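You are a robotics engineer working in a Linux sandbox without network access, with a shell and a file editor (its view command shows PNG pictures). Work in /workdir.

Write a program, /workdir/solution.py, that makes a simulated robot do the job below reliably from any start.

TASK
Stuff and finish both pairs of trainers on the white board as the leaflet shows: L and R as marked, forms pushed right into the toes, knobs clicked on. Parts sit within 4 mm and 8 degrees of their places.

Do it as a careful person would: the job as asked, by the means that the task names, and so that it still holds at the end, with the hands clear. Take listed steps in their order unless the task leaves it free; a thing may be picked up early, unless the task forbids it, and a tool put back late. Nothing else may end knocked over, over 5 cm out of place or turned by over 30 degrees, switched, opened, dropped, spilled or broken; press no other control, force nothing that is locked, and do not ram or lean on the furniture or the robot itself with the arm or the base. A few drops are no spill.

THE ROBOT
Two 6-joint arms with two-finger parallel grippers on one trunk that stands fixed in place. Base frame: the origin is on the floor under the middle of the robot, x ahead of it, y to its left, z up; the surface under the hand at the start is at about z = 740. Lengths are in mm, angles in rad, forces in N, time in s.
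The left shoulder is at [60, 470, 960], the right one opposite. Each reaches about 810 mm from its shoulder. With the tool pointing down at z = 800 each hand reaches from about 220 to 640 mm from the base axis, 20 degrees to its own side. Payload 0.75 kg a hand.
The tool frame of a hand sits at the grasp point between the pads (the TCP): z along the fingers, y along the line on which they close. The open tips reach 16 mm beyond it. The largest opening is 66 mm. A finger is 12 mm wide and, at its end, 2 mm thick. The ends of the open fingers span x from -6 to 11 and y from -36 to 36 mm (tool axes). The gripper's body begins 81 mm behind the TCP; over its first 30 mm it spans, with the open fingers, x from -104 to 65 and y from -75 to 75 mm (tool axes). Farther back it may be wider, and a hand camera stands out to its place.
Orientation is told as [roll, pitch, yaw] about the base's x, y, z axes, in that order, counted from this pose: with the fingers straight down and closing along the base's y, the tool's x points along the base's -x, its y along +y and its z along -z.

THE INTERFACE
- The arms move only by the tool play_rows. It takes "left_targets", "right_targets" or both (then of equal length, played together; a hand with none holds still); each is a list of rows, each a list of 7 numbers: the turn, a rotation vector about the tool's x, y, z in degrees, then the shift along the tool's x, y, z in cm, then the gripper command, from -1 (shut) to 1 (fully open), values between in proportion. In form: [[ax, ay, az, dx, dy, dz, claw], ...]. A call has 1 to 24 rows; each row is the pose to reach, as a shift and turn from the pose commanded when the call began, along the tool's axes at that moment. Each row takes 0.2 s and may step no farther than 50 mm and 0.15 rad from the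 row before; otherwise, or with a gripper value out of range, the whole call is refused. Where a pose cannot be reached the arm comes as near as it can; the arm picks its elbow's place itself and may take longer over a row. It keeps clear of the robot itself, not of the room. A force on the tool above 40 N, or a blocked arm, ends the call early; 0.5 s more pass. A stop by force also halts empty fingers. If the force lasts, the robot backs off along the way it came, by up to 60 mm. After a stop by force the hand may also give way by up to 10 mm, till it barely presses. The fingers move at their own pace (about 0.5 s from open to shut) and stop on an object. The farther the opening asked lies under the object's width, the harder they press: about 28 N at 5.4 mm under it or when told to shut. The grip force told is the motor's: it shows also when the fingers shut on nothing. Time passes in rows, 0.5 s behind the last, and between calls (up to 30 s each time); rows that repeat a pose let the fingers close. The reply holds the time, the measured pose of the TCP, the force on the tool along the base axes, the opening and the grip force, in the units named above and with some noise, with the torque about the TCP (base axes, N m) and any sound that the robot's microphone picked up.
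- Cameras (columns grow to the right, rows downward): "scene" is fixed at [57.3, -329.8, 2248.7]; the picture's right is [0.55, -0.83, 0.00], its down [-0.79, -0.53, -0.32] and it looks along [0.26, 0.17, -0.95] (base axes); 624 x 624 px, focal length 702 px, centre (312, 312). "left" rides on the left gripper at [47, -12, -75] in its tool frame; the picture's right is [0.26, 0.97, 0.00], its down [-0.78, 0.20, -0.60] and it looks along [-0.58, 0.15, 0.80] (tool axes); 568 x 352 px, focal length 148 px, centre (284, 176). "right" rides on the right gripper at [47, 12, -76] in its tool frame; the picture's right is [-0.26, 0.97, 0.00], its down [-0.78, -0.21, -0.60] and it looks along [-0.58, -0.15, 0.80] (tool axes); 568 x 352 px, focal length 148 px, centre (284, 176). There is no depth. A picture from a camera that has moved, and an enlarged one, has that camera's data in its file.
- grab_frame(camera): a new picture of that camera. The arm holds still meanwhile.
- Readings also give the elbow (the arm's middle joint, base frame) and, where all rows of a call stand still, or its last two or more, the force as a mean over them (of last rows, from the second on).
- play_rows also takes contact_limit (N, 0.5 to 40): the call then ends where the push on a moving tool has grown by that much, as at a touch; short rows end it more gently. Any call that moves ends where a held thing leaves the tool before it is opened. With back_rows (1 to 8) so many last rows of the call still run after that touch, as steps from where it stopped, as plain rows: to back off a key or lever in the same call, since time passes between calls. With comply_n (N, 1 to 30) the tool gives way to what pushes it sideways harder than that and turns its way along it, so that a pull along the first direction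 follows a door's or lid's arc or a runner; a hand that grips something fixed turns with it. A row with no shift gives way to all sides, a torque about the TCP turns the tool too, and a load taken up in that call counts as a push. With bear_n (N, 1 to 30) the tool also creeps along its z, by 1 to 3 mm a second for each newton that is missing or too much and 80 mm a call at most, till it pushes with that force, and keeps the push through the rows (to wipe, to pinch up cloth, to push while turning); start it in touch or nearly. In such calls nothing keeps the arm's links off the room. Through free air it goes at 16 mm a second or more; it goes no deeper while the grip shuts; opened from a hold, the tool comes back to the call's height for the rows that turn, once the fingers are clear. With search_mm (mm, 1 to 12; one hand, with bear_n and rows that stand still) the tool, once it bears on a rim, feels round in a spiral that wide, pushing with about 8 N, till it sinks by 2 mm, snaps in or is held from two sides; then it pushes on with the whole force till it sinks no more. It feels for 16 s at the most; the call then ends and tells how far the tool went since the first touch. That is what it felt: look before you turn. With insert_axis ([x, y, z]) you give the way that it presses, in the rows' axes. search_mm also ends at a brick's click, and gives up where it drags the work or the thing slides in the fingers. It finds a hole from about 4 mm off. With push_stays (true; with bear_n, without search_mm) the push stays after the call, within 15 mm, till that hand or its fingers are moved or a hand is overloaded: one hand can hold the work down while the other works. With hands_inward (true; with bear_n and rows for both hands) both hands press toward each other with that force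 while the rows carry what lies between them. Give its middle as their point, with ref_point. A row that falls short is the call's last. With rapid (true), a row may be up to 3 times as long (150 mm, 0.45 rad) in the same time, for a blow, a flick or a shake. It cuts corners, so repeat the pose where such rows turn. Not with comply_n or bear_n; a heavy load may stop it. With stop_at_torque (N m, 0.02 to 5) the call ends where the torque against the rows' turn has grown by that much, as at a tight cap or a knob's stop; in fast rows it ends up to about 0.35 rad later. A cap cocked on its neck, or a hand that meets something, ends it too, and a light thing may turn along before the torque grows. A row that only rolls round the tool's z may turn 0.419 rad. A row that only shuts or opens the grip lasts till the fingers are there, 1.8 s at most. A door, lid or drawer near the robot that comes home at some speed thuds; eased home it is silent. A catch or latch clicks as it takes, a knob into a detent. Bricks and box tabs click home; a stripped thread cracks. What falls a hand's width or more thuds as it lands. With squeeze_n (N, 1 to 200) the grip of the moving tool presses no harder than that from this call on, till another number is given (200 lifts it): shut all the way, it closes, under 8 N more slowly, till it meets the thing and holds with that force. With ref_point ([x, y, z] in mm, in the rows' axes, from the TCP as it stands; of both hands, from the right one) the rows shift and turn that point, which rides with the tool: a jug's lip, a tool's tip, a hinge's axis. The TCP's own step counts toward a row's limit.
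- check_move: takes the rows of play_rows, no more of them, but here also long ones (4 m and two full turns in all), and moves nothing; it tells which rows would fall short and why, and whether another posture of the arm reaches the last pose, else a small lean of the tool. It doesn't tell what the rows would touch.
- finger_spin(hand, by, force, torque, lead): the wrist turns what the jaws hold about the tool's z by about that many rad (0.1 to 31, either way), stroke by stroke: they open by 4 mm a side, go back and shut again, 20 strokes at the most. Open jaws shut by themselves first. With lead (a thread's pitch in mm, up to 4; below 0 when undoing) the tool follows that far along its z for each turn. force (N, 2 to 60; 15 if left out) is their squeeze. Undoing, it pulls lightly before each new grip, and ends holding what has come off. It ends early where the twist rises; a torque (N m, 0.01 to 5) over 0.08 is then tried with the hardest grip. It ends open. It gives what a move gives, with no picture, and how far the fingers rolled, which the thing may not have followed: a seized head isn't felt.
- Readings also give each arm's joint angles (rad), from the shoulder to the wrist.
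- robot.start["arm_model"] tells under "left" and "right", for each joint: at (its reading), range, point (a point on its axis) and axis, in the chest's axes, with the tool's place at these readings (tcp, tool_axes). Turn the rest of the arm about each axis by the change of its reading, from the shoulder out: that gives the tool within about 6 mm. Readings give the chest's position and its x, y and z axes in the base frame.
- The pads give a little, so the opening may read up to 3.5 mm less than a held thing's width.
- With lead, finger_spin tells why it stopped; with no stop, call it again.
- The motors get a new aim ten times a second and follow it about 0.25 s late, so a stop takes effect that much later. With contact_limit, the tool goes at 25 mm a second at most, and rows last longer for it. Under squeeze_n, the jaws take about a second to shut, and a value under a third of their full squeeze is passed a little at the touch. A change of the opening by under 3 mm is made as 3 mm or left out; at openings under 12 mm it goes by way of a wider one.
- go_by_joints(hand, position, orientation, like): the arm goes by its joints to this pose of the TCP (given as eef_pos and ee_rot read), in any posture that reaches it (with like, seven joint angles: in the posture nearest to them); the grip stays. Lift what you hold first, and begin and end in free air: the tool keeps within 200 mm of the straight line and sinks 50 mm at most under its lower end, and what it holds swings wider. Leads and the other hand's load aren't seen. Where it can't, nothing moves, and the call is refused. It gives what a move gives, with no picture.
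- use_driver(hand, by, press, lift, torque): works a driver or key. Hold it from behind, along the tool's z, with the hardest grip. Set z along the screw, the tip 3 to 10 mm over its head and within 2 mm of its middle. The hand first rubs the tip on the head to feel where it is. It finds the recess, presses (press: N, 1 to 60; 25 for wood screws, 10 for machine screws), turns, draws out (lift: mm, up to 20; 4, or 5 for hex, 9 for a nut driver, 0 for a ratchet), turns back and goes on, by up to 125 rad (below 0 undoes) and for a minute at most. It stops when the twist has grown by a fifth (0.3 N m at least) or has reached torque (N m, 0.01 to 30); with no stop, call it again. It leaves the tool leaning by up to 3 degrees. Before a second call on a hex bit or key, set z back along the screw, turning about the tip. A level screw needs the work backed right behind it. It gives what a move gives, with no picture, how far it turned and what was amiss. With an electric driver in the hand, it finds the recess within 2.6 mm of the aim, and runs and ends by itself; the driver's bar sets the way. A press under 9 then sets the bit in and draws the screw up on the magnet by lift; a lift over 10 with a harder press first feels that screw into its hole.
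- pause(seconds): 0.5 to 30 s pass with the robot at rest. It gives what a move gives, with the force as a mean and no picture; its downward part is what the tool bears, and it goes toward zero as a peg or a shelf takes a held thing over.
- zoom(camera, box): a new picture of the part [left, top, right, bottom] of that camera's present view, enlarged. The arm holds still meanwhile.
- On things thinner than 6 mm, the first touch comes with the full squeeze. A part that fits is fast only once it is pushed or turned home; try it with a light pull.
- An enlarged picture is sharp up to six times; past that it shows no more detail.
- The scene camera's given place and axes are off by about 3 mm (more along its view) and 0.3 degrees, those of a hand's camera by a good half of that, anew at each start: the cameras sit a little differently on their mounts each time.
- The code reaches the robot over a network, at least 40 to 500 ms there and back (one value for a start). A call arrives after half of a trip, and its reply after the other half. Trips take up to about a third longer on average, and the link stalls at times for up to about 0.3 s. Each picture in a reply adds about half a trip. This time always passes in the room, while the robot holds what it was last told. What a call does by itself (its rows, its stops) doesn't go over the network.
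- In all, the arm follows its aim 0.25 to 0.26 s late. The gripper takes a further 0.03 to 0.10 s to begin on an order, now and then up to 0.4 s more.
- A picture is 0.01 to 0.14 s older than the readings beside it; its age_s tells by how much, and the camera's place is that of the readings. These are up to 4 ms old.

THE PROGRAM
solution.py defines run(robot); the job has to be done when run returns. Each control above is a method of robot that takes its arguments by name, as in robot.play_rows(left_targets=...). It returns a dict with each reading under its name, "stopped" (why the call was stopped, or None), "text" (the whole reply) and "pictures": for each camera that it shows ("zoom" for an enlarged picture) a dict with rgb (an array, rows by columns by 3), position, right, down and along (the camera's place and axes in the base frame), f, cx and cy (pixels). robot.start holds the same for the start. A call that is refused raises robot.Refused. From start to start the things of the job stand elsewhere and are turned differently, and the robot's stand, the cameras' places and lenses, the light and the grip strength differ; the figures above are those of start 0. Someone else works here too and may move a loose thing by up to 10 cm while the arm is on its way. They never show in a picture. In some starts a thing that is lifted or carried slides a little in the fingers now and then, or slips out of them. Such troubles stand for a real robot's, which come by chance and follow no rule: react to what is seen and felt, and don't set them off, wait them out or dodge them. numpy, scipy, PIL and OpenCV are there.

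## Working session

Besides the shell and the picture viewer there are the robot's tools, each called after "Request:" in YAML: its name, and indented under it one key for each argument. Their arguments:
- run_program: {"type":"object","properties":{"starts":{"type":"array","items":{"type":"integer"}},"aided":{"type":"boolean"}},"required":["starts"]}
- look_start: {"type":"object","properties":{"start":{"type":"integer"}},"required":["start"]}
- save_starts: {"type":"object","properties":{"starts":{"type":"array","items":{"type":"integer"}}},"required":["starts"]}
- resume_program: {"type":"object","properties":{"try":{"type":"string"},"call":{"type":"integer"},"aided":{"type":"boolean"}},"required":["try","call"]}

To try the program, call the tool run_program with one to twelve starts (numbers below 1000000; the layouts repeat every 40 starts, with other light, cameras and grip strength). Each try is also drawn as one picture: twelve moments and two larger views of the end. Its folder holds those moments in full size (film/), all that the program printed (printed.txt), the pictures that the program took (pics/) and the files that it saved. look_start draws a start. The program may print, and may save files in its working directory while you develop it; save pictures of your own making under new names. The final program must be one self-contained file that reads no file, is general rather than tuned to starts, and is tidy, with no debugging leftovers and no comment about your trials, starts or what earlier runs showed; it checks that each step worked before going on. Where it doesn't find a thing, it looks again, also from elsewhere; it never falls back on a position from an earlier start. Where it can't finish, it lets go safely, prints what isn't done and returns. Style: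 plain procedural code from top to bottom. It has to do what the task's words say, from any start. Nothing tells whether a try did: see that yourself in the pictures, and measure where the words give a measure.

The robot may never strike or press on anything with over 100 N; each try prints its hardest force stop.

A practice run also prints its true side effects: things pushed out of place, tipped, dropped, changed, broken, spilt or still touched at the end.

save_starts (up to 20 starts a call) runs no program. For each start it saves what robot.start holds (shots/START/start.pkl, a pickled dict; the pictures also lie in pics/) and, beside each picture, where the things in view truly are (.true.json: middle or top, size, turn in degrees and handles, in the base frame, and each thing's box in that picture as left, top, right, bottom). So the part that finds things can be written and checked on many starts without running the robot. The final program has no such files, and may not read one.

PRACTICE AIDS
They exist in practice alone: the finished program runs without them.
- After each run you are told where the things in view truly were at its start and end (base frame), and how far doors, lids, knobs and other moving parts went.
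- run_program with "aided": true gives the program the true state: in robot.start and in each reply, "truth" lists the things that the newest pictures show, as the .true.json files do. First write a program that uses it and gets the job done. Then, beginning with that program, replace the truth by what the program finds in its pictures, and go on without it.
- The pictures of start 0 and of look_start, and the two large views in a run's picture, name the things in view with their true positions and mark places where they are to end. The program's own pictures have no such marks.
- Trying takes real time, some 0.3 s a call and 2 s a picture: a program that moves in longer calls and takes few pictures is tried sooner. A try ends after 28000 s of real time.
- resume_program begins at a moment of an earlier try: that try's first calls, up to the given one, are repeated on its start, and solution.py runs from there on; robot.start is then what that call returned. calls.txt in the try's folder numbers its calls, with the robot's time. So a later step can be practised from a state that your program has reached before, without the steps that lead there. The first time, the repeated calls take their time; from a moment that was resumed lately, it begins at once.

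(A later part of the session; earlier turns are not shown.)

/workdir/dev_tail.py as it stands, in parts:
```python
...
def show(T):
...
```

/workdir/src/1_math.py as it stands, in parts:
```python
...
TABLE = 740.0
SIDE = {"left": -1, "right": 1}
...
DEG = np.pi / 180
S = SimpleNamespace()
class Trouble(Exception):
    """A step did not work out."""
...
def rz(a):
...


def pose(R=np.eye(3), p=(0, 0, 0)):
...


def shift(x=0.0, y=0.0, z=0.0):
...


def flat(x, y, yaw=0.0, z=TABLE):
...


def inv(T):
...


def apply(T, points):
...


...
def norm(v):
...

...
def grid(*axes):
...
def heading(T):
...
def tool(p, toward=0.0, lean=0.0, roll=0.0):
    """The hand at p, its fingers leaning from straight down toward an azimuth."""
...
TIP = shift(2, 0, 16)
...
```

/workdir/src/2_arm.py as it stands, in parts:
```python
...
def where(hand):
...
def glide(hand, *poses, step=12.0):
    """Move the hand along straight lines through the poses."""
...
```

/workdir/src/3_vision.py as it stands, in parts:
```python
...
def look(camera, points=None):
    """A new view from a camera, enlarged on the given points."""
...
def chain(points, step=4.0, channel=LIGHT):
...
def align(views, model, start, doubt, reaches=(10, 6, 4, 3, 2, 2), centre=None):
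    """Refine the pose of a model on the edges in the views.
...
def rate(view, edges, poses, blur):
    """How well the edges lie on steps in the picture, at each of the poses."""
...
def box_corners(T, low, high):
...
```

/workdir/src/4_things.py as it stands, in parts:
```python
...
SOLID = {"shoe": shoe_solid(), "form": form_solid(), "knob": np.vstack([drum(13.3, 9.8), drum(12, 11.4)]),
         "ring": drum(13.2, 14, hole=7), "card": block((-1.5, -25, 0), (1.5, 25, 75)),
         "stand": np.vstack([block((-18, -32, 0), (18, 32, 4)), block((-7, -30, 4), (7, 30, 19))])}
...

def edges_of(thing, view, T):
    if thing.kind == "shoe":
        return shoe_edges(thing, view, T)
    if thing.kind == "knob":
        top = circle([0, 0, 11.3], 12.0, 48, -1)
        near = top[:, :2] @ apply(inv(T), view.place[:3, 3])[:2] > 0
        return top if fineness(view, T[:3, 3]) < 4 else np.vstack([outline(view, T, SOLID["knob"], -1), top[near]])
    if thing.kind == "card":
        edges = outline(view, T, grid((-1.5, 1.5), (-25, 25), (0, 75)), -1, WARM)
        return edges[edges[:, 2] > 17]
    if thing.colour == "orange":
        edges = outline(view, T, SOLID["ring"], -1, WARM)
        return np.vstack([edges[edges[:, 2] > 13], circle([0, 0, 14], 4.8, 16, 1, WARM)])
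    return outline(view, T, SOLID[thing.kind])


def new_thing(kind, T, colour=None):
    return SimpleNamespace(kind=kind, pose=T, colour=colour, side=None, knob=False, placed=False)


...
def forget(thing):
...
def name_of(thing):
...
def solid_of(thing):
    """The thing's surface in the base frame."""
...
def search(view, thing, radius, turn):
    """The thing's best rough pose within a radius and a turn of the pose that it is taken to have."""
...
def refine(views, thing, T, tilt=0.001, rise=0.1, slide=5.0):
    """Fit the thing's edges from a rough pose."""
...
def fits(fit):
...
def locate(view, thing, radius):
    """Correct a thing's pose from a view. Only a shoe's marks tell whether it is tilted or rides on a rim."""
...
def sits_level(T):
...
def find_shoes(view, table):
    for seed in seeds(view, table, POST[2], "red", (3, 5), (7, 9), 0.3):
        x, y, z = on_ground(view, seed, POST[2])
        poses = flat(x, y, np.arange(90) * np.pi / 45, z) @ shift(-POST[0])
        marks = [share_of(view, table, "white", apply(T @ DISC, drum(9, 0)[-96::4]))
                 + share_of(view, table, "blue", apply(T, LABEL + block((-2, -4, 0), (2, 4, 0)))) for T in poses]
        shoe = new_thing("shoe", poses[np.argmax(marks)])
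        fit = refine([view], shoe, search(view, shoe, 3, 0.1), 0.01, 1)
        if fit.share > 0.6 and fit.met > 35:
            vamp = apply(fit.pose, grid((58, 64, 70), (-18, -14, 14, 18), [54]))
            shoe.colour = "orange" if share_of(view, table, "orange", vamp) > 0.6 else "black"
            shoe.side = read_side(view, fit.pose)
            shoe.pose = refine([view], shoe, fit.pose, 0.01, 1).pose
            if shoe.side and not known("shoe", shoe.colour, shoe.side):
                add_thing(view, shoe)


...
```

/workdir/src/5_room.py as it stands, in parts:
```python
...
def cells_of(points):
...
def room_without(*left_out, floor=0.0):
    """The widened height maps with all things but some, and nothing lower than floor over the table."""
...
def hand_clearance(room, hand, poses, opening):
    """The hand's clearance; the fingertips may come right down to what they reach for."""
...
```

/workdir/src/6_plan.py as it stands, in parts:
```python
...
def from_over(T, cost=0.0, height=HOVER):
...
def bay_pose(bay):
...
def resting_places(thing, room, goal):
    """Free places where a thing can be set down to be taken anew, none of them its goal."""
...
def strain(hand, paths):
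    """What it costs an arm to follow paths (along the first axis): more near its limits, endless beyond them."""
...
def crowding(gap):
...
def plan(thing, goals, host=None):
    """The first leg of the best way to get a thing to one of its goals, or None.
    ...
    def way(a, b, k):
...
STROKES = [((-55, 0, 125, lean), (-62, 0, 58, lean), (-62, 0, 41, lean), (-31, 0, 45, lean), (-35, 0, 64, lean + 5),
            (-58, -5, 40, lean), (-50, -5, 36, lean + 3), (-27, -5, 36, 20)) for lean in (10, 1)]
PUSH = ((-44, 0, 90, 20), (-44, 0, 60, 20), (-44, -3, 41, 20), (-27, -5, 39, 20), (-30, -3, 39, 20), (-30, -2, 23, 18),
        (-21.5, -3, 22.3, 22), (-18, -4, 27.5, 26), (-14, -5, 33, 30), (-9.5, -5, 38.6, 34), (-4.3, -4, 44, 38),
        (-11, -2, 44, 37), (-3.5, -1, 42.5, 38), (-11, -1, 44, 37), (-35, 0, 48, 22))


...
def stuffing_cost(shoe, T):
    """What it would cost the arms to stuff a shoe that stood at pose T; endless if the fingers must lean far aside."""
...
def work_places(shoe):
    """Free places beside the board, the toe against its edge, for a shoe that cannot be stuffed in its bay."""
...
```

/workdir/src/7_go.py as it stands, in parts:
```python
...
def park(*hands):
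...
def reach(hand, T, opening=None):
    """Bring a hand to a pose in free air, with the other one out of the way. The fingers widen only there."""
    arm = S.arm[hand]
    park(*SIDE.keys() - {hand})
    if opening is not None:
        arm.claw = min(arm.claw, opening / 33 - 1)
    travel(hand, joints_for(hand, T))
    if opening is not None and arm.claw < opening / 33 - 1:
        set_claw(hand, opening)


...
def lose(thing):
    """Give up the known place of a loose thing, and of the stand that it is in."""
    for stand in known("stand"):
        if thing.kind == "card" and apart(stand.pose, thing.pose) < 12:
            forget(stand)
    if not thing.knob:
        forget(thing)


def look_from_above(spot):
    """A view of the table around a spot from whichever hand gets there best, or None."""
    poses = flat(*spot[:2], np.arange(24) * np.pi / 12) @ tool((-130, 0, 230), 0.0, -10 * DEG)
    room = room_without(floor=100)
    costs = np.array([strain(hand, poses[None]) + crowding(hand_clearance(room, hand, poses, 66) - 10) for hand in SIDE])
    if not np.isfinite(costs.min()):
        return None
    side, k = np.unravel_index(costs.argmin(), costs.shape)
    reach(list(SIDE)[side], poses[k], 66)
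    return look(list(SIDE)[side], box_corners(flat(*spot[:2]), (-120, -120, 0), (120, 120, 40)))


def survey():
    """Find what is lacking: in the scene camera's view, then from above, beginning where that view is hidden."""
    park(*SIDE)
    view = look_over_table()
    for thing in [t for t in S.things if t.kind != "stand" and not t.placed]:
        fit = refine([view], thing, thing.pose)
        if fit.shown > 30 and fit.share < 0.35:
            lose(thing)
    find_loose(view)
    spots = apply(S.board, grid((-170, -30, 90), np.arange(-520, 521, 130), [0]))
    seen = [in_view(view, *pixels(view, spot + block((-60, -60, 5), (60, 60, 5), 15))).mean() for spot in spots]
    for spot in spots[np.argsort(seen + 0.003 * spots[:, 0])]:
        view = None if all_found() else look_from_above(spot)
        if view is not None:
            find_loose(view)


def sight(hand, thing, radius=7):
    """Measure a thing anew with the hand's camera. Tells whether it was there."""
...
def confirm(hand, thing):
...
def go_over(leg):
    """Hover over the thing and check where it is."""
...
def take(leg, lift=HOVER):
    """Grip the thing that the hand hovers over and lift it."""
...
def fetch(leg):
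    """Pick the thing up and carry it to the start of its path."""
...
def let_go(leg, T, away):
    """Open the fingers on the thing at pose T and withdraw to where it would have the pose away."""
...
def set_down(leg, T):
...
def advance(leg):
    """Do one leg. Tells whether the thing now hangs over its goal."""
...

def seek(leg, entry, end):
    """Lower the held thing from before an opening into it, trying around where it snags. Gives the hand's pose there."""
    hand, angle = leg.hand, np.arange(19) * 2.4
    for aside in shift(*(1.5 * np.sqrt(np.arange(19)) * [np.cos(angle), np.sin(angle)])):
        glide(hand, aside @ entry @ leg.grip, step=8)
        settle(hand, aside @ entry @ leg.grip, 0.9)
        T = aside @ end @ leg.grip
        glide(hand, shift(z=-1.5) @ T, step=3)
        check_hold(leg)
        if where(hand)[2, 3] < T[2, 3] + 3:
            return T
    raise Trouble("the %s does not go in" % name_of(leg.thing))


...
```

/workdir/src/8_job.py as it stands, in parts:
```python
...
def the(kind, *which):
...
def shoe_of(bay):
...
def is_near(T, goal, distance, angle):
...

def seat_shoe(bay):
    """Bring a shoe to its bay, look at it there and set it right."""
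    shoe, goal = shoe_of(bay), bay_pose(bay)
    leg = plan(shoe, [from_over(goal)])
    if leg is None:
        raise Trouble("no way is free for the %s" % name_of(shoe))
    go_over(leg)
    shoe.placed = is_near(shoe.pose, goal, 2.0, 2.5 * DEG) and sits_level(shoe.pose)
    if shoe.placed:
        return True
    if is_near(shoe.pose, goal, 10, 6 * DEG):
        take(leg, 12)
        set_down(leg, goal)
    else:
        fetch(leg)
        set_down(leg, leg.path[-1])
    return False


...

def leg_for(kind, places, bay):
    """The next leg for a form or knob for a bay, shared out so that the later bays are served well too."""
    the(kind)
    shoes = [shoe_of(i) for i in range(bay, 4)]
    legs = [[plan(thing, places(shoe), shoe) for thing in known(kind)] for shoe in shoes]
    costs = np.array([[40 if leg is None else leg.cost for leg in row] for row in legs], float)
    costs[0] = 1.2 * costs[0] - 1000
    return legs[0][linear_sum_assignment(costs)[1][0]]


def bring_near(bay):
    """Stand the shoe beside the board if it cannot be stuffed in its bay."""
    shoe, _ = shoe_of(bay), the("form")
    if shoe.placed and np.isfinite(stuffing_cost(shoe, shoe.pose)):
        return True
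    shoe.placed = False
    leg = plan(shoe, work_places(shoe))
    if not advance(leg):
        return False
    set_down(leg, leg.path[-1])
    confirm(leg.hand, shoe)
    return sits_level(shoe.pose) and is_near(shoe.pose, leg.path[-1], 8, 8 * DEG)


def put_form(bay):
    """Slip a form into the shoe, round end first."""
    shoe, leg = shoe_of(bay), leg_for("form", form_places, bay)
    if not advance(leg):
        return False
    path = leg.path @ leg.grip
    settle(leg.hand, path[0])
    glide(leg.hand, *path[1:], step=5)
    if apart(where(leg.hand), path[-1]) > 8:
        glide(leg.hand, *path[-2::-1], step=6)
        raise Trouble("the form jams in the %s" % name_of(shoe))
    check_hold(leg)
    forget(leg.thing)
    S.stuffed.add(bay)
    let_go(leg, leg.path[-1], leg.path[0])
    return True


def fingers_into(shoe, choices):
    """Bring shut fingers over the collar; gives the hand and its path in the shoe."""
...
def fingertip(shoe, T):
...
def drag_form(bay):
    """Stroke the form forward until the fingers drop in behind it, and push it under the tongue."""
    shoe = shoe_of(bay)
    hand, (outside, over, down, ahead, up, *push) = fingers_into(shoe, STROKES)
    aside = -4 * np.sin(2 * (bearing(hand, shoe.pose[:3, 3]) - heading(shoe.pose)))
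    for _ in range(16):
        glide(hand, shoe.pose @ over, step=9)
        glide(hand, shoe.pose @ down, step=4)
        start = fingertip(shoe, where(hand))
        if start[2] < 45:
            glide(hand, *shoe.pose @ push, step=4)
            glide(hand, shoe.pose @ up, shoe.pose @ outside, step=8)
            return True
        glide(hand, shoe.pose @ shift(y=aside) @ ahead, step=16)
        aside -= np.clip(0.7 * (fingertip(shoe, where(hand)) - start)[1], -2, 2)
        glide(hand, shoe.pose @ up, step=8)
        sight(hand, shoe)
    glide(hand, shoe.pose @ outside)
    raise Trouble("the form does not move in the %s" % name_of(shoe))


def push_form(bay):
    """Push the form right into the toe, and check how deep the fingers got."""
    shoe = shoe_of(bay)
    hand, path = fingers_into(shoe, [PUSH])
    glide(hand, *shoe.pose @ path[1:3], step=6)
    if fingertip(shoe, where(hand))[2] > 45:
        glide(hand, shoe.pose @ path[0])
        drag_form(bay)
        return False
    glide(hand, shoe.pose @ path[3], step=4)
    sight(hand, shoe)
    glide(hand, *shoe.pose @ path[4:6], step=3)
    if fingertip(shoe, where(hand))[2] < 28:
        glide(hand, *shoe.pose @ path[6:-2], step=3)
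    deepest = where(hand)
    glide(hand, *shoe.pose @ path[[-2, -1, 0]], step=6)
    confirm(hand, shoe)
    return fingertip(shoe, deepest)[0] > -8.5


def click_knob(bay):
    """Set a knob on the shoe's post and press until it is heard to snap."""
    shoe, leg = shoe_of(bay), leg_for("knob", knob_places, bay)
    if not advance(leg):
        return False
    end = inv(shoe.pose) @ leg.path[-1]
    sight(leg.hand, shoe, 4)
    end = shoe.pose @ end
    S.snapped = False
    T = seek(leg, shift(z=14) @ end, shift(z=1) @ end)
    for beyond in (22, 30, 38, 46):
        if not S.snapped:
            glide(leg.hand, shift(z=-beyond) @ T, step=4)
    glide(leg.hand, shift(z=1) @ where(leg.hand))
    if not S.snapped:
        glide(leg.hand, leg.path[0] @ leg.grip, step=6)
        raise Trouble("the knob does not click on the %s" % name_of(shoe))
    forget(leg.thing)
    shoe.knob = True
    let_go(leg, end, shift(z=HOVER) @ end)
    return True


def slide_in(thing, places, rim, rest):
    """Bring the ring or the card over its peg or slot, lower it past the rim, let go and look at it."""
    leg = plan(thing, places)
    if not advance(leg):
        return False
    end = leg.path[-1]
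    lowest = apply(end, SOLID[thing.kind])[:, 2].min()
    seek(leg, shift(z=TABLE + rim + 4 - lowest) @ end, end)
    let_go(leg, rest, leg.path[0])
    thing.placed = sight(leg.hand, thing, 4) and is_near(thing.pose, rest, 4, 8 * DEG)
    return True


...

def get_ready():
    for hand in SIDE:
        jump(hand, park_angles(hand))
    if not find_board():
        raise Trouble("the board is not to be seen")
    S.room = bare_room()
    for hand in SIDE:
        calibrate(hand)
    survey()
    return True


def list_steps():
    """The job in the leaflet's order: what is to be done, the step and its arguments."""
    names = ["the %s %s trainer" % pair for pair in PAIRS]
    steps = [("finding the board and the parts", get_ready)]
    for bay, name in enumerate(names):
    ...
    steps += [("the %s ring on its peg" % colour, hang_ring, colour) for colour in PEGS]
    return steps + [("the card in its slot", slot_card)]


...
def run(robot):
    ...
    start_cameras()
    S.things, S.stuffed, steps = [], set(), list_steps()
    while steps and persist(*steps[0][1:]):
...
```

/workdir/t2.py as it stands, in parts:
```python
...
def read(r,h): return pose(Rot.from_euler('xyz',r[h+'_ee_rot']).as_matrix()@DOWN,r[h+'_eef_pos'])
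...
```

```bash
cd /workdir; cat exp/job.py; echo ------; cat dev_tail.py; echo ------; cat j.sh k.sh lg.sh build.sh; echo -----; cat t48.py
```

```text
# full job with logging; RESUME = (run, checkpoint) continues from a checkpoint
def nearest_truth(kind, p):
    name = {'shoe': 'trainer'}.get(kind, kind)
    ts = truths(name) if S.robot.truth else []
    return min(ts, key=lambda t: norm(np.array(t['centre']) - p)) if ts else None
MID = dict(shoe=47, form=16, knob=5.75, ring=7, card=37.5, stand=9)
def vs_truth(kind, T):
    p = apply(T, [0, 0, MID[kind]]); t = nearest_truth(kind, p)
    if t is None: return ''
    c = np.array(t['centre']) + OFF
    yaw = wrap(heading(T) - (t['yaw'] + 90) * DEG) / DEG
    if kind == 'card': yaw = (yaw + 90) % 180 - 90
    return 'truth-me %s' % np.round(c - p, 1) + (' yaw %.1f' % -yaw if kind in ('shoe', 'form', 'card') else '') + ' tilt %d/%d' % (t['tilt'], np.arccos(min(1, T[2, 2])) / DEG)
def rel(T):
    D = inv(S.board) @ T
    return '(%.1f %.1f %.1f @%.1f)' % (*D[:3, 3], heading(D) / DEG)
OFF = np.zeros(3)
def wrapped(name, after=None, before=None):
    f = globals()[name]
    def g(*a, **k):
        if before: before(*a)
        out = f(*a, **k)
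        if after: after(out, *a)
        return out
    g.__name__ = name
    globals()[name] = g
LAST = {}
def in_shoe(shoe):
    if not S.robot.truth: return ''
    s = nearest_truth('shoe', shoe.pose[:3, 3] + [0, 0, 47]); f = nearest_truth('form', apply(shoe.pose, [10, 0, 35]))
    if s is None: return ''
    out = 'shoe %s tilt %d' % (rel(shift(*OFF) @ true_pose(s)), s['tilt'])
    if f is not None:
        c = apply(inv(true_pose(s)), f['centre'])
        if norm(c) < 120 and abs(c[1]) < 40: c[1] += {'L': -0.7, 'R': 0.7}[shoe.side]; out += ' form %s yaw %.0f tilt %d' % (np.round(c, 1), wrap((f['yaw'] - s['yaw']) * DEG) / DEG, f['tilt'])
    return out
def peek(hand, tag):
    if AIDED: keep(look(hand, box_corners(where(hand), (-50, -55, -10), (50, 55, 60))), tag)
def set_off():
    global OFF
    d = [apply(t.pose, [0, 0, MID[t.kind]]) - nearest_truth(t.kind, t.pose[:3, 3])['centre'] for t in S.things if t.kind in ('knob', 'ring', 'form')] if S.robot.truth else []
    if d and not hasattr(S, 'off'): S.off = np.r_[np.median(d, 0)[:2], 0]
    OFF = getattr(S, 'off', OFF)
def back_view(bay):
    shoe = shoe_of(bay); hand = LAST['hand']
    for lean, z in ((15, 116), (30, 116)):
        try:
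            reach(hand, shoe.pose @ tool((-60, 0, z), 0., lean * DEG), 66)
        except Trouble as e:
            log('no back view', e); continue
        v = look(hand, box_corners(shoe.pose, (-50, -40, 15), (85, 40, 75))); v.thing = pickle.loads(pickle.dumps(shoe)); keep(v, 'back'); log('  RESULT', bay, hand, in_shoe(shoe)); break
def instrument():
    wrapped('fingers_into', lambda o, *a: LAST.update(hand=o[0]))
    wrapped('fingertip', lambda p, hand, shoe: LAST.setdefault('tips', []).append('%.0f,%.0f,%.0f' % tuple(p)))
    wrapped('push_form', lambda o, b: log('  pushed', o, ' '.join(LAST.pop('tips', []))))
    wrapped('look', lambda v, *a: LAST.update(view=v))
    wrapped('look_over_table', lambda v: keep(v, 'table'))
    wrapped('refine', lambda f, *a: LAST.update(fit=f))
    wrapped('calibrate', lambda o, h: log('cal', h, len(S.arm[h].sightings), np.round([norm((true_tool(h, q) @ true_seat(h))[:3, 3] - seen[:3, 3]) for q, seen, w in S.arm[h].sightings], 1)))
    def after_survey(o):
        if AIDED: look('scene'); set_off()
        log('survey', all_found(), rel(np.eye(4)), ' '.join(name_of(t).replace(' ', '_') + rel(t.pose) for t in S.things) if not all_found() else '', 'off', OFF)
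    wrapped('survey', after_survey)
    wrapped('look_from_above', lambda v, spot: (log('lookout', spot, v is not None), v is not None and keep(v, 'lookout')))
    def after_sight(ok, hand, thing, *a):
        v, f = LAST['view'], LAST['fit']; v.thing = pickle.loads(pickle.dumps(thing)); v.before = LAST['pose']; v.board = S.board; keep(v, 'sight_' + thing.kind)
        log('  sight', name_of(thing), ok, '%d/%d' % (f.met, f.shown), rel(thing.pose), 'moved %s' % np.round((thing.pose - LAST['pose'])[:2, 3], 1), vs_truth(thing.kind, thing.pose))
    wrapped('sight', after_sight, lambda hand, thing, *a: LAST.update(pose=thing.pose))
    wrapped('go_over', before=lambda leg: log(' leg', name_of(leg.thing), 'cost %.1f' % leg.cost, [(h[0], int(k), rel(T)) for h, k, T in leg.legs]))
    def held(leg, tag):
        peek(leg.hand, tag); log('  ' + tag, 'width', S.arm[leg.hand].width, 'q', S.arm[leg.hand].q, vs_truth(leg.thing.kind, where(leg.hand) @ inv(leg.grip)) if AIDED else '')
    wrapped('fetch', lambda o, leg: held(leg, 'held'))
    wrapped('seek', lambda T, leg, a, b: (log('  seek aside', np.round((T - b @ leg.grip)[:2, 3], 1), 'lag %.1f' % (where(leg.hand) - T)[2, 3]), held(leg, 'in')))
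    wrapped('let_go', before=lambda leg, T, away: log('  let go', diff(where(leg.hand), T @ leg.grip), S.arm[leg.hand].width))
    wrapped('drag_form', lambda o, b: log('  dragged', ' '.join(LAST.pop('tips', [])), in_shoe(shoe_of(b))))
    wrapped('plan_fingers', lambda o, *a: log('  fingers', '%.1f' % o[0], o[1], o[3]))
    def after_tip(p, hand, shoe):
        peek(hand, 'tip'); log('  tip', np.round(p, 1), in_shoe(shoe))
    wrapped('recover', before=lambda: log('RECOVER'))
    global print
    print = lambda *a: (log(*a), _print(*a))
def experiment(robot):
    global AIDED
    AIDED = bool(robot.start.get('truth')) or RESUME is not None and FORCE_AIDED
    if RESUME:
        restore(robot, '/workdir/runs/%s/ck_%02d.pkl' % RESUME); first = RESUME[1]; set_off()
    else:
        start_arms(Counter(robot)); start_cameras(); S.things = []; S.stuffed = set(); first = 0
    instrument()
    if 'trial' in globals(): return trial()
    steps = list_steps()
    for i in range(first, min(len(steps), STOP)):
        if i > first: checkpoint('%02d' % i)
        log('STEP', i, steps[i][1].__name__, steps[i][2:], 'cpu %.0f' % time.process_time())
        ok = persist(*steps[i][1:])
        if AIDED and steps[i][1].__name__ in ('put_form', 'drag_form', 'push_form', 'click_knob'):
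            keep(look('scene', box_corners(bay_pose(steps[i][2]), (-120, -60, 0), (120, 60, 90))), 'after'); log('  AFTER', in_shoe(shoe_of(steps[i][2])))
        if ok and AIDED and steps[i][1].__name__ == 'push_form': back_view(steps[i][2])
        if not ok:
            print('FAILED at', i, steps[i][0]); break
    park(*SIDE)
    keep(look('scene', box_corners(S.board, (-150, -220, 0), (150, 220, 90))), 'end')
    if AIDED:
        for t in known('shoe'): log('END', name_of(t), in_shoe(t))
        for t in S.robot.truth:
            if t['name'].split()[-1] in ('knob', 'ring', 'card'): log('END', t['name'], rel(shift(*OFF) @ true_pose(t)), t['tilt'])

def state(hand, shoe):
    F = np.round(S.robot.last.get(hand + '_ft_force', 0))
    peek(hand, 'tip'); t1 = S.robot.truth
    s = shift(*OFF) @ true_pose(nearest_truth('shoe', shoe.pose[:3, 3] + [0, 0, 47]))
    tg = [t for t in t1 if 'tongue' in t['name'] and norm(np.array(t['centre']) - apply(s, [2, 0, 65])) < 40]
    return 'F %s tip %s true %s tongue %s %s' % (F, np.round(fingertip(hand, shoe), 1), np.round((inv(s) @ where(hand) @ TIP)[:3, 3], 1), [x for k, x in tg[0].items() if k in TONGUE_KEYS] if tg else '?', in_shoe(shoe))
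TONGUE_KEYS = ('now',)
------


# ================================================================ DEV ONLY
import pickle, time, traceback, os, glob
np.set_printoptions(precision=2, suppress=True, linewidth=180)
_LOG = open('log.txt', 'w'); _print = print
def log(*a):
    _print('[%d]' % getattr(S.robot, 'n', 0), *a, file=_LOG); _LOG.flush()
def show(T):
    return '(%.1f %.1f %.1f | %s)' % (*T[:3, 3], np.round(Rotation.from_matrix(T[:3, :3]).as_euler('xyz', degrees=True), 1))
def diff(A, B):
    return 'dp %s dr %s' % (np.round(A[:3, 3] - B[:3, 3], 1), np.round(rotvec(A @ inv(B)) / DEG, 1))
class Counter:
    def __init__(self, robot, n=0):
        self.r, self.n, self.start, self.Refused, self.truth, self.clock = robot, n, robot.start, robot.Refused, robot.start.get('truth'), 0
        self.last = robot.start
    def __getattr__(self, name):
        f = getattr(self.r, name)
        def call(**k):
            self.n += 1
            out = f(**k)
            if out.get('truth'): self.truth = out['truth']
            self.clock = out.get('clock', self.clock); self.last = out if 'left_ft_force' in out else self.last
            return out
        return call
def checkpoint(name):
    d = {k: v for k, v in vars(S).items() if k not in ('robot', 'whole')}; d['whole'] = {n: SimpleNamespace(**{**vars(v), 'rgb': None, 'channels': None, 'free': None}) for n, v in S.whole.items()}
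    pickle.dump((S.robot.n, d), open('ck_%s.pkl' % name, 'wb'))
    log('CHECKPOINT', name, 'call', S.robot.n, 'clock', S.robot.clock)
def restore(robot, path):
    n, d = pickle.load(open(path, 'rb'))
    vars(S).update(d); S.robot = Counter(robot, n)
    for a in S.arm.values(): a.load = getattr(a, 'load', 0)
KEPT = []
def keep(view, tag=''):
    v = {k: x for k, x in vars(view).items() if k not in ('channels', 'rgb', 'blurred')}
    v['rgb'] = np.clip(view.rgb, 0, 255).astype(np.uint8); v['tag'] = tag; v['call'] = S.robot.n; v['truth'] = S.robot.truth
    pickle.dump(v, open('v%04d_%s.pkl' % (S.robot.n, tag), 'wb'))
    return view
def true_pose(t):
    return flat(*t['centre'][:2], (t['yaw'] + 90) * DEG, t['foot_top_z'][0])
def truths(name):
    return [t for t in S.robot.truth if t['name'].endswith(name)]
def run(robot):
    try:
        experiment(robot)
    except BaseException:
        _print(traceback.format_exc(), file=_LOG); _LOG.flush()
        _print(traceback.format_exc()[-300:])

------
#!/bin/bash
# ./j.sh [STOP] [RUN STEP] : development build of the whole job
cd /workdir
if [ -n "$2" ]; then R="('$2', $3)"; grep "CHECKPOINT $(printf %02d $3) " runs/$2/log.txt; else R=None; fi
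(echo "RESUME = $R; STOP = ${1:-99}; FORCE_AIDED = True"; cat exp/job.py) > /tmp/e.py; ./build.sh /tmp/e.py
#!/bin/bash
# ./k.sh NAME RUN STEP : job harness + exp/NAME.py (defines trial()) from a checkpoint
cd /workdir
grep "CHECKPOINT $(printf %02d $3) " runs/$2/log.txt
(echo "RESUME = ('$2', $3); STOP = 99; FORCE_AIDED = True"; cat exp/job.py exp/$1.py) > /tmp/e.py; ./build.sh /tmp/e.py
#!/bin/bash
# ./lg.sh [START] : log of the newest run
r=$(ls -d /workdir/runs/*_start${1:-*} | tail -1); grep -v CHECKPOINT $r/log.txt | sed 's/truth-me/t-m/; s/  */ /g; s/\. /./g' | cut -c1-${W:-190}
#!/bin/bash
# ./build.sh exp/NAME.py -> solution.py (development build);  ./build.sh -> final build
cd /workdir
if [ -n "$1" ]; then cat src/*.py dev_tail.py "$1" > solution.py; else cat src/*.py > solution.py; fi
python3 -m py_compile solution.py && wc -l solution.py
-----
exec(open('/workdir/t47.py').read().split("if __name__")[0])
INSOLE=19.
def arch(prof):
    h=np.array(prof); P=np.r_[h,h[::-1]*[-1,1]]
    return chain(np.c_[np.full(len(P),-50.5),P],2.0)
PROF=((16.3,1.5),(13.6,13),(11.3,21),(9.1,26),(6.5,28.4))
ARCH=arch(PROF)
def form_in(view,T,A=ARCH):
    poses=T@shift(*grid(np.arange(25,54),np.arange(-8,9),[INSOLE]).T)
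    r=rate(view,A,poses,2)
    fit=align([view],lambda *_:A,poses[r.argmax()],[1e-4,1e-4,1e-4,3,3,0.01],(5,4,3,3))
    return (inv(T)@fit.pose)[:3,3],fit,r.max()
if __name__=='__main__':
  E=[]
  for p in sorted(glob.glob('/workdir/runs/056*/v*_back.pkl')):
    v=getview(p); F=form_truth(v); loadck(p.split('/')[-2],'06'); sh=v.thing; b=sh.pose.copy()
    ok=locate(v,sh,7)
    c,fit,r=form_in(v,sh.pose); t=apply(F,[-50.5,0,0])+[50.5,0,0]
    E.append(c-t); print(p[14:-9],ok,np.round((inv(b)@sh.pose)[:3,3],1),'%d/%d r %.1f'%(fit.met,fit.shown,r),np.round(c[:2],1),'err',np.round((c-t)[:2],1))
  E=np.array(E); print(np.median(E,0),E.std(0))
```

```bash
cd /workdir; cat off.py inc.py; ls exp | tr '\n' ' '; ls runs | tail -20 | tr '\n' ' '; ls -t exp | head -3; cat exp/$(ls -t exp | head -2 | tail -1)
```

```text
"offline helper: loads the real code"
import pickle,glob,json,sys
import util
for f in sorted(glob.glob('/workdir/src/*.py')): exec(compile(open(f).read(),f,'exec'))
np.set_printoptions(precision=2,suppress=True,linewidth=200)
def getview(path):
    d=pickle.load(open(path,'rb'))
    v=make_view(dict(rgb=d['rgb'],f=d['f'],cx=d['centre'][0]+.5,cy=d['centre'][1]+.5),d['place'])
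    for k,x in d.items():
        if k!='rgb': setattr(v,k,x)
    return v
def views(run,tag='*'): return [getview(p) for p in sorted(glob.glob(f'/workdir/runs/{run}/v*_{tag}.pkl'))]
def img(v,g=0.7,mask=False):
    im=(255*(v.rgb/255)**g).astype(np.uint8)
    if mask: im[~v.free]=im[~v.free]//2+np.array([90,0,0],np.uint8)
    return im
def draw(im,v,P,col=(255,255,0),r=0,k=1):
    uv,d=pixels(v,np.asarray(P)[...,:3].reshape(-1,3))
    for (a,b),z in zip(uv,d):
        if z>5 and abs(a)<3000 and abs(b)<3000: cv2.circle(im,(int(round((a+.5)*k-.5)),int(round((b+.5)*k-.5))),r,col,-1)
    return im
def show(T):
    return '(%.1f %.1f %.1f | %s)' % (*T[:3, 3], np.round(Rotation.from_matrix(T[:3, :3]).as_euler('xyz', degrees=True), 1))
def true_pose(t):
    return flat(*t['centre'][:2], (t['yaw'] + 90) * DEG, t['foot_top_z'][0])
def loadck(run,name):
    n,d=pickle.load(open(f'/workdir/runs/{run}/ck_{name}.pkl','rb'));vars(S).update(d);return n
def inc(name):
    exec(open('/workdir/%s.py'%name).read().rsplit("\nif __name__",1)[0],globals())
common.py e1.py e10.py e11.py e12.py e13.py e14.py e15.py e16.py e17.py e18.py e19.py e2.py e20.py e21.py e22.py e23.py e24.py e25.py e26.py e3.py e4.py e5.py e6.py e7.py e8.py e9.py f1.py f2.py f3.py f4.py f5.py f6.py job.py 051_start4 052_start0 052_start11 052_start4 052_start5 052_start8 052_start9 053_start8 054_start8 055_start8 056_start0 056_start1 056_start10 056_start12 056_start13 056_start18 056_start2 056_start3 056_start5 056_start6 job.py
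f6.py
f5.py
OPEN = 12
def one(bay):
    shoe = shoe_of(bay); outer = 1 if shoe.side == 'L' else -1
    hand, (outside, over, down, ahead, up, *push) = fingers_into(shoe, STROKES)
    aside = 3 * outer - 4 * SIDE[hand]
    for _ in range(16):
        glide(hand, shoe.pose @ over, step=9)
        glide(hand, shoe.pose @ down, step=4)
        a = fingertip(hand, shoe)
        if a[2] < 45: break
        glide(hand, shoe.pose @ shift(y=aside) @ ahead, step=16)
        b = fingertip(hand, shoe)
        glide(hand, shoe.pose @ up, step=8)
        sight(hand, shoe)
        log('STROKE %.1f' % aside, np.round(a), np.round(b), in_shoe(shoe))
        aside += np.clip(0.7 * (3 * outer - (b - a)[1]), -2, 2)
    glide(hand, shoe.pose @ over, step=9); set_claw(hand, OPEN); glide(hand, shoe.pose @ down, step=4)
    log('behind', S.arm[hand].width, state(hand, shoe))
    glide(hand, *shoe.pose @ push, step=4); log('level', state(hand, shoe))
    glide(hand, shoe.pose @ up, shoe.pose @ outside, step=8)
    steps = PUSH[:11] + ((-11, 44, 37), (-4.5, 42.5, 38), (-11, 44, 37), PUSH[-1])
    cost, hand, path, way = plan_fingers(shoe, [steps])
    reach(hand, shoe.pose @ path[0], OPEN); confirm(hand, shoe)
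    glide(hand, *shoe.pose @ path[1:4], step=6)
    sight(hand, shoe)
    glide(hand, *shoe.pose @ path[4:6], step=3); log('low', state(hand, shoe))
    D = shoe.pose @ shift(y=-2 * outer)
    glide(hand, shoe.pose @ path[6], *D @ path[7:10], step=3); log('arc', state(hand, shoe))
    glide(hand, *D @ path[10:12], step=3); log('back', state(hand, shoe))
    glide(hand, D @ path[12], step=3); log('deep', state(hand, shoe))
    glide(hand, *D @ path[[13, 14, 0]], step=6)
    reach(hand, shoe.pose @ tool((-60, 0, 116), 0., 15 * DEG), 66); look(hand); log('RESULT', in_shoe(shoe))
def trial():
    one((RESUME[1] - 6) // 4)
```

```bash
cd /workdir; cp -r src bak/src_3; python3 - <<'E'
import re
def sub(f,a,b,n=1):
    s=open('src/'+f).read(); assert s.count(a)>=1,(f,a); open('src/'+f,'w').write(s.replace(a,b,n))
sub('6_plan.py','''            (-58, -5, 40, lean), (-50, -5, 36, lean + 3), (-27, -5, 36, 20)) for lean in (10, 1)]
PUSH = ((-44, 0, 90, 20), (-44, 0, 60, 20), (-44, -3, 41, 20), (-27, -5, 39, 20), (-30, -3, 39, 20), (-30, -2, 23, 18),
        (-21.5, -3, 22.3, 22), (-18, -4, 27.5, 26), (-14, -5, 33, 30), (-9.5, -5, 38.6, 34), (-4.3, -4, 44, 38),
        (-11, -2, 44, 37), (-3.5, -1, 42.5, 38), (-11, -1, 44, 37), (-35, 0, 48, 22))
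''','''            (-58, -3, 40, lean), (-50, -3, 36, lean + 3), (-27, -3, 36, 20)) for lean in (10, 1)]
PUSH = ((-44, 0, 90, 20), (-44, 0, 60, 20), (-44, -1, 41, 20), (-27, -3, 39, 20), (-30, 0, 39, 20), (-30, 0, 25, 18),
        (-21.5, 0, 24, 22), (-18, -1, 28, 26), (-14, -3, 33, 30), (-10.5, -3, 38, 34), (-7.5, -2, 42, 37),
        (-11, 0, 44, 37), (-6.5, 0, 42.5, 38), (-11, 0, 44, 37), (-35, 0, 48, 22))
FORM_HOME, FORM_AHEAD = 46.0, 52.5
''')
sub('4_things.py','''def edges_of(thing''','''def form_depth(view, shoe):
    """How far forward the form lies in a shoe, by the arch of its back; None if that does not show."""
    half = np.array([(16.3, 1.5), (13.6, 13), (11.3, 21), (9.1, 26), (6.5, 28.4)])
    arch = chain(np.c_[np.full(10, -50.5), np.r_[half, half[::-1] * [-1, 1]]], 2.0)
    poses = shoe.pose @ shift(*grid(np.arange(25, 54), np.arange(-8, 9), [19]).T)
    fit = align([view], lambda *_: arch, poses[rate(view, arch, poses, 3).argmax()], [1e-4] * 3 + [3, 3, 0.01], (7, 5, 4, 4))
    return (inv(shoe.pose) @ fit.pose)[0, 3] if fits(fit) else None


def edges_of(thing''')
sub('4_things.py','''side=None, knob=False, placed=False)''','''side=None, knob=False, placed=False, deeper=0.0)''')
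sub('4_things.py','''        fit = refine([view], shoe, search(view, shoe, 3, 0.1), 0.01, 1)
        if fit.share > 0.6''','''        rough, doubt = search(view, shoe, 3, 0.1), (0.01, 1)
        if refine([view], shoe, rough, *doubt).share < 0.7:
            doubt = (0.15, 8)
        fit = refine([view], shoe, rough, *doubt)
        if fit.share > 0.6''')
sub('4_things.py','''refine([view], shoe, fit.pose, 0.01, 1).pose''','''refine([view], shoe, fit.pose, *doubt).pose''')
sub('7_go.py','''    if not thing.knob:
        forget(thing)


def look_from_above(spot):
    """A view of the table around a spot from whichever hand gets there best, or None."""
    poses = flat(*spot[:2], np.arange(24) * np.pi / 12) @ tool((-130, 0, 230), 0.0, -10 * DEG)
    room = room_without(floor=100)
    costs = np.array([strain(hand, poses[None]) + crowding(hand_clearance(room, hand, poses, 66) - 10) for hand in SIDE])
    if not np.isfinite(costs.min()):
        return None
    side, k = np.unravel_index(costs.argmin(), costs.shape)
    reach(list(SIDE)[side], poses[k], 66)
    return look(list(SIDE)[side], box_corners(flat(*spot[:2]), (-120, -120, 0), (120, 120, 40)))
''','''    if not thing.knob:
        forget(thing)
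    S.missed_at = thing.pose[:3, 3]


def go_to_look(poses, costs=0.0):
    """Bring the open hand that gets there best to one of the poses. Gives that hand, or None."""
    room = room_without(floor=100)
    costs = costs + np.array([strain(hand, poses[None]) + crowding(hand_clearance(room, hand, poses, 66) - 5) for hand in SIDE])
    if not np.isfinite(costs.min()):
        return None
    side, k = np.unravel_index(costs.argmin(), costs.shape)
    reach(list(SIDE)[side], poses[k], 66)
    return list(SIDE)[side]


def look_from_above(spot):
    """A view of the table around a spot, or None."""
    hand = go_to_look(flat(*spot[:2], np.arange(24) * np.pi / 12) @ tool((-130, 0, 230), 0.0, -10 * DEG))
    return hand and look(hand, box_corners(flat(*spot[:2]), (-120, -120, 0), (120, 120, 40)))
''')
sub('7_go.py','''    for spot in spots[np.argsort(seen + 0.003 * spots[:, 0])]:''','''    far = 0.003 * spots[:, 0] if S.missed_at is None else 0.01 * norm(spots - S.missed_at)
    for spot in spots[np.argsort(seen + far)]:''')
sub('7_go.py','''"""Find what is lacking: in the scene camera's view, then from above, beginning where that view is hidden."""''','''"""Find what is lacking: in the scene camera's view, then from above where that view is hidden or it was missed."""''')
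sub('7_go.py','''def seek(leg''','''def shift_to(thing, places):
    """Do one leg toward one of the places on the table. Tells whether the thing has been set down there."""
    leg = plan(thing, places) if places else None
    if advance(leg):
        set_down(leg, leg.path[-1])
    return leg.last


def seek(leg''')
s=open('src/8_job.py').read()
a=s.index('def seat_shoe'); b=s.index('def leg_for')
s=s[:a]+'''def in_the_way(thing, T):
    """The loose things that take up room which the thing needs at pose T."""
    needed = set(zip(*cells_of(apply(T, SOLID[thing.kind]))))
    return [other for other in S.things if other is not thing and not other.placed and other.kind not in ("card", "stand")
            and len(needed.intersection(zip(*cells_of(solid_of(other))))) > 8]


def seat_shoe(bay):
    """Bring a shoe to its bay, look at it there and set it right."""
    shoe, goal = shoe_of(bay), bay_pose(bay)
    for other in in_the_way(shoe, goal):
        spots = resting_places(other, room_without(other), other.pose)
        shift_to(other, [spot for spot in spots if spot.path[-1][2, 3] == TABLE])
        return False
    leg = plan(shoe, [from_over(goal)])
    if leg is None:
        raise Trouble("no way is free for the %s" % name_of(shoe))
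    go_over(leg)
    shoe.placed = is_near(shoe.pose, goal, 2.0, 2.5 * DEG) and sits_level(shoe.pose)
    if shoe.placed:
        return True
    if is_near(shoe.pose, goal, 10, 6 * DEG):
        take(leg, 12)
        set_down(leg, goal)
    else:
        fetch(leg)
        set_down(leg, leg.path[-1])
    return False


def pass_ahead():
    """Move the orange left shoe to its own side now, if the black pair would bar its way."""
    shoe, second, goal = shoe_of(2), shoe_of(1), bay_pose(2)
    now, second.pose = second.pose, bay_pose(1)
    later = plan(shoe, [from_over(goal)])
    second.pose, y = now, (inv(S.board) @ shoe.pose)[1, 3]
    if y < -230 or y > 230 and later is not None and later.cost < 11:
        return True
    spots = [spot for spot in resting_places(shoe, room_without(shoe), goal)
             if is_near(spot.path[-1], S.board @ shift(y=-350), 130, 35 * DEG)]
    return not spots or plan(shoe, spots) is None or shift_to(shoe, spots)


'''+s[b:]
a=s.index('def bring_near'); b=s.index('def put_form')
s=s[:a]+'''def bring_near(bay):
    """Stand the shoe beside the board if it cannot be stuffed in its bay."""
    shoe, _ = shoe_of(bay), the("form")
    if shoe.placed and np.isfinite(stuffing_cost(shoe, shoe.pose)):
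        return True
    shoe.placed, spots = False, work_places(shoe)
    if not shift_to(shoe, spots):
        return False
    confirm(S.at_work, shoe)
    return sits_level(shoe.pose) and any(is_near(shoe.pose, spot.path[-1], 8, 8 * DEG) for spot in spots)


'''+s[b:]
a=s.index('def push_form'); b=s.index('def click_knob')
s=s[:a]+'''def steer(hand, shoe, path):
    """Follow poses in a shoe one by one, working off what the fingers drift aside."""
    aside = 0.0
    for T in path:
        glide(hand, shoe.pose @ shift(y=aside) @ T, step=3)
        aside = np.clip(aside + 0.7 * ((T @ TIP)[1, 3] - fingertip(shoe, where(hand))[1]), -2.5, 2.5)


def look_into(shoe):
    """How deep the form is seen to lie from behind, or None."""
    turn, lean = grid((0, -12, 12), (15, 28)).T * DEG
    hand = go_to_look(shoe.pose @ pose(rz(turn)) @ tool((-60, 0, 120), 0.0, lean), 3 * abs(turn))
    if hand is None or not sight(hand, shoe):
        return None
    return form_depth(look(hand, box_corners(shoe.pose, (-25, -22, 15), (0, 22, 50))), shoe)


def push_form(bay):
    """Push the form right into the toe, and check how deep it got by the fingers and by sight."""
    shoe = shoe_of(bay)
    hand, path = fingers_into(shoe, [PUSH])
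    glide(hand, *shoe.pose @ path[1:3], step=6)
    if fingertip(shoe, where(hand))[2] > 47:
        glide(hand, shoe.pose @ path[0])
        drag_form(bay)
        return False
    glide(hand, shoe.pose @ path[3], step=4)
    sight(hand, shoe)
    glide(hand, *shoe.pose @ path[4:6], step=3)
    if fingertip(shoe, where(hand))[2] < 33:
        path[12] = shift(shoe.deeper) @ path[12]
        steer(hand, shoe, path[6:13])
    deepest = where(hand)
    glide(hand, *shoe.pose @ path[[13, 14, 0]], step=6)
    confirm(hand, shoe)
    felt, seen = fingertip(shoe, deepest)[0] + FORM_AHEAD, look_into(shoe)
    short = FORM_HOME - (felt if seen is None else seen)
    shoe.deeper = np.clip(shoe.deeper + min(short, 2.5), 0, 6)
    return short < 2


'''+s[b:]
s=s.replace('''    let_go(leg, rest, leg.path[0])
    thing.placed = sight(leg.hand, thing, 4) and is_near(thing.pose, rest, 4, 8 * DEG)
    return True
''','''    rest = rest @ pose(rz(np.pi * (abs(heading(inv(rest) @ end)) > np.pi / 2)))
    let_go(leg, rest, leg.path[0])
    confirm(leg.hand, thing)
    thing.placed = is_near(thing.pose, rest, 4, 8 * DEG)
    return thing.placed
''')
s=s.replace('''def get_ready():''','''def review(bay):
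    """Check from above that a shoe has stayed in its place, and set it right if not."""
    shoe = shoe_of(bay)
    park(*SIDE)
    seen = locate(look("scene", solid_of(shoe)), shoe, 7)
    return seen and is_near(shoe.pose, bay_pose(bay), 2.8, 4 * DEG) or seat_shoe(bay)


def get_ready():''')
s=s.replace('''    return steps + [("the card in its slot", slot_card)]''','''    steps += [("the card in its slot", slot_card)]
    return steps + [("a last look at " + name, review, bay) for bay, name in enumerate(names)]''')
s=s.replace('''S.things, S.stuffed, steps = [], set(), list_steps()''','''S.things, S.stuffed, S.missed_at, steps = [], set(), None, list_steps()''')
s=s.replace('if start[2] < 45:','if start[2] < 46:')
open('src/8_job.py','w').write(s)
sub('7_go.py','''    arm = S.arm[hand]
    park(*SIDE.keys() - {hand})''','''    arm, S.at_work = S.arm[hand], hand
    park(*SIDE.keys() - {hand})''')
E
grep -n "45\b" src/8_job.py; grep -h "dragged" runs/056_start*/log.txt | cut -c1-170 | head -20
```

```text
[213]   dragged -62,-2,51 -31,3,48 -62,-3,51 -33,-2,50 -62,-2,51 -36,-5,52 -62,-2,51 -35,-2,51 -63,-3,50 -35,-2,51 -62,1,43 shoe (10.4 146.7 8.0 @2.9) tilt 0 form [27.9 -
[315]   dragged -61,-1,51 -32,3,46 -62,-2,51 -34,-1,48 -62,-3,51 -33,-3,50 -61,-2,51 -36,-4,52 -63,-2,51 -36,-3,52 -64,-0,50 -36,-2,51 -62,-1,49 -35,-1,51 -61,-2,45 -32,3
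[399]   dragged -61,1,51 -33,-1,48 -61,2,51 -32,2,50 -63,1,51 -34,2,51 -61,3,51 -34,2,51 -62,1,50 -35,4,51 -60,0,44 shoe (9.0 -47.3 8.0 @-1.1) tilt 0 form [26.9  3.8 35. 
[481]   dragged -61,2,51 -32,-0,48 -62,2,51 -31,1,50 -61,2,51 -33,4,51 -61,3,51 -34,2,51 -62,2,50 -33,3,51 -60,1,44 shoe (9.8 -149.3 8.0 @-1.1) tilt 0 form [26.9  4.2 35.
[176]   dragged -60,-2,51 -32,2,47 -61,-2,51 -32,-1,49 -60,-2,51 -32,-3,50 -62,-3,51 -34,-4,51 -61,-1,50 -33,-2,51 -60,-0,43 shoe (8.9 148.1 8.0 @3.2) tilt 0 form [27.9 -
[274]   dragged -61,-2,51 -33,1,47 -62,-1,51 -33,-1,49 -61,-2,51 -34,-1,51 -62,-1,51 -34,-2,51 -64,2,50 -35,-2,51 -62,-1,43 shoe (7.2 48.1 8.0 @0.2) tilt 0 form [27.  -2.
[362]   dragged -61,2,51 -32,-2,47 -62,2,51 -31,1,49 -62,2,51 -33,4,51 -61,2,51 -34,2,51 -62,0,50 -35,3,51 -61,0,44 shoe (9.4 -46.9 8.0 @-0.8) tilt 0 form [25.9  2.8 35. 
[448]   dragged -60,2,51 -31,-2,47 -61,1,51 -31,1,49 -61,1,51 -29,2,51 -61,1,51 -32,1,51 -62,0,50 -32,1,51 -60,0,45 shoe (10.7 -148.9 8.0 @-0.8) tilt 0 form [29.   0.2 35
[188]   dragged -60,-1,51 -31,2,47 -60,-2,51 -31,-0,48 -59,-2,51 -31,-3,50 -60,-2,51 -32,-4,51 -61,-1,51 -31,-2,51 -61,-2,50 -32,-1,51 -60,0,44 shoe (9.2 149.3 8.0 @2.0) 
[269]   dragged -61,-2,51 -32,1,48 -60,-3,51 -31,-1,49 -62,-2,51 -32,-4,51 -61,-1,51 -33,-2,51 -61,-2,50 -32,-1,51 -61,-0,43 shoe (10.2 48.3 7.0 @1.0) tilt 1 form [29.  -
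[379]   dragged -61,-2,51 -30,3,46 -61,-3,51 -32,-1,48 -61,-2,51 -32,-3,49 -62,-1,51 -34,-4,52 -62,-2,51 -33,-2,51 -62,-2,50 -33,-2,51 -61,-2,45 -31,2,46 -60,0,45 shoe (9
[495]   dragged -61,3,51 -33,-0,48 -61,3,51 -34,2,50 -62,1,51 -35,5,51 -61,3,51 -35,3,52 -61,2,51 -34,2,51 -62,0,43 shoe (10.1 -145.7 8.0 @-3.0) tilt 0 form [27.9  3.2 35
[295]   dragged -61,-1,51 -32,2,48 -61,-2,51 -31,-4,50 -61,-2,51 -31,-2,51 -62,-1,50 -31,-1,51 -62,-0,43 shoe (9.4 148.3 8.0 @1.8) tilt 0 form [28.9 -2.7 35. ] yaw 2 tilt
[380]   dragged -62,-2,50 -31,2,48 -62,-0,51 -31,-2,49 -62,-1,51 -33,-2,52 -61,-2,51 -32,-4,51 -62,-1,50 -33,-1,51 -62,-0,43 shoe (9.0 48.3 8.0 @-0.2) tilt 0 form [28.  -
[507]   dragged -62,-1,51 -33,0,48 -62,-3,51 -33,-2,50 -62,-2,51 -38,-4,52 -62,-0,51 -37,-3,52 -64,-2,50 -38,-2,51 -62,0,43 shoe (-64.3 -315.4 0.0 @95.8) tilt 0 form [30.
[594]   dragged -60,3,51 -32,1,49 -61,2,51 -31,2,51 -60,3,51 -33,4,51 -61,3,51 -33,3,51 -61,3,44 shoe (10.3 -148.7 8.0 @-1.2) tilt 0 form [27.   2.2 35. ] yaw -1 tilt 0
[220]   dragged -60,-1,51 -32,2,47 -61,-1,51 -30,-1,49 -60,-1,51 -31,-3,51 -60,-1,51 -30,-3,52 -61,-2,50 -31,-2,52 -60,-0,44 shoe (10.3 149.4 8.0 @1.1) tilt 0 form [28.  
[307]   dragged -61,-2,51 -31,2,48 -62,-2,51 -31,-2,49 -61,-3,51 -32,-3,51 -61,-3,51 -31,-4,52 -62,-2,50 -31,-3,51 -60,-0,44 shoe (9.5 50.4 8.0 @-0.9) tilt 0 form [29.  -
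[417]   dragged -60,-3,51 -32,1,47 -61,-3,51 -33,-2,49 -61,-2,51 -34,-4,52 -61,-3,51 -34,-4,52 -61,-2,50 -35,-3,52 -60,-1,44 shoe (9.6 -52.6 8.0 @3.1) tilt 0 form [28.  -
[508]   dragged -60,5,51 -33,-1,48 -62,2,51 -32,4,50 -61,3,51 -35,3,52 -62,3,51 -34,4,52 -60,6,50 -34,5,52 -62,3,45 -31,-1,45 -61,3,45 shoe (10.7 -146.6 8.0 @-1.9) tilt 0
```

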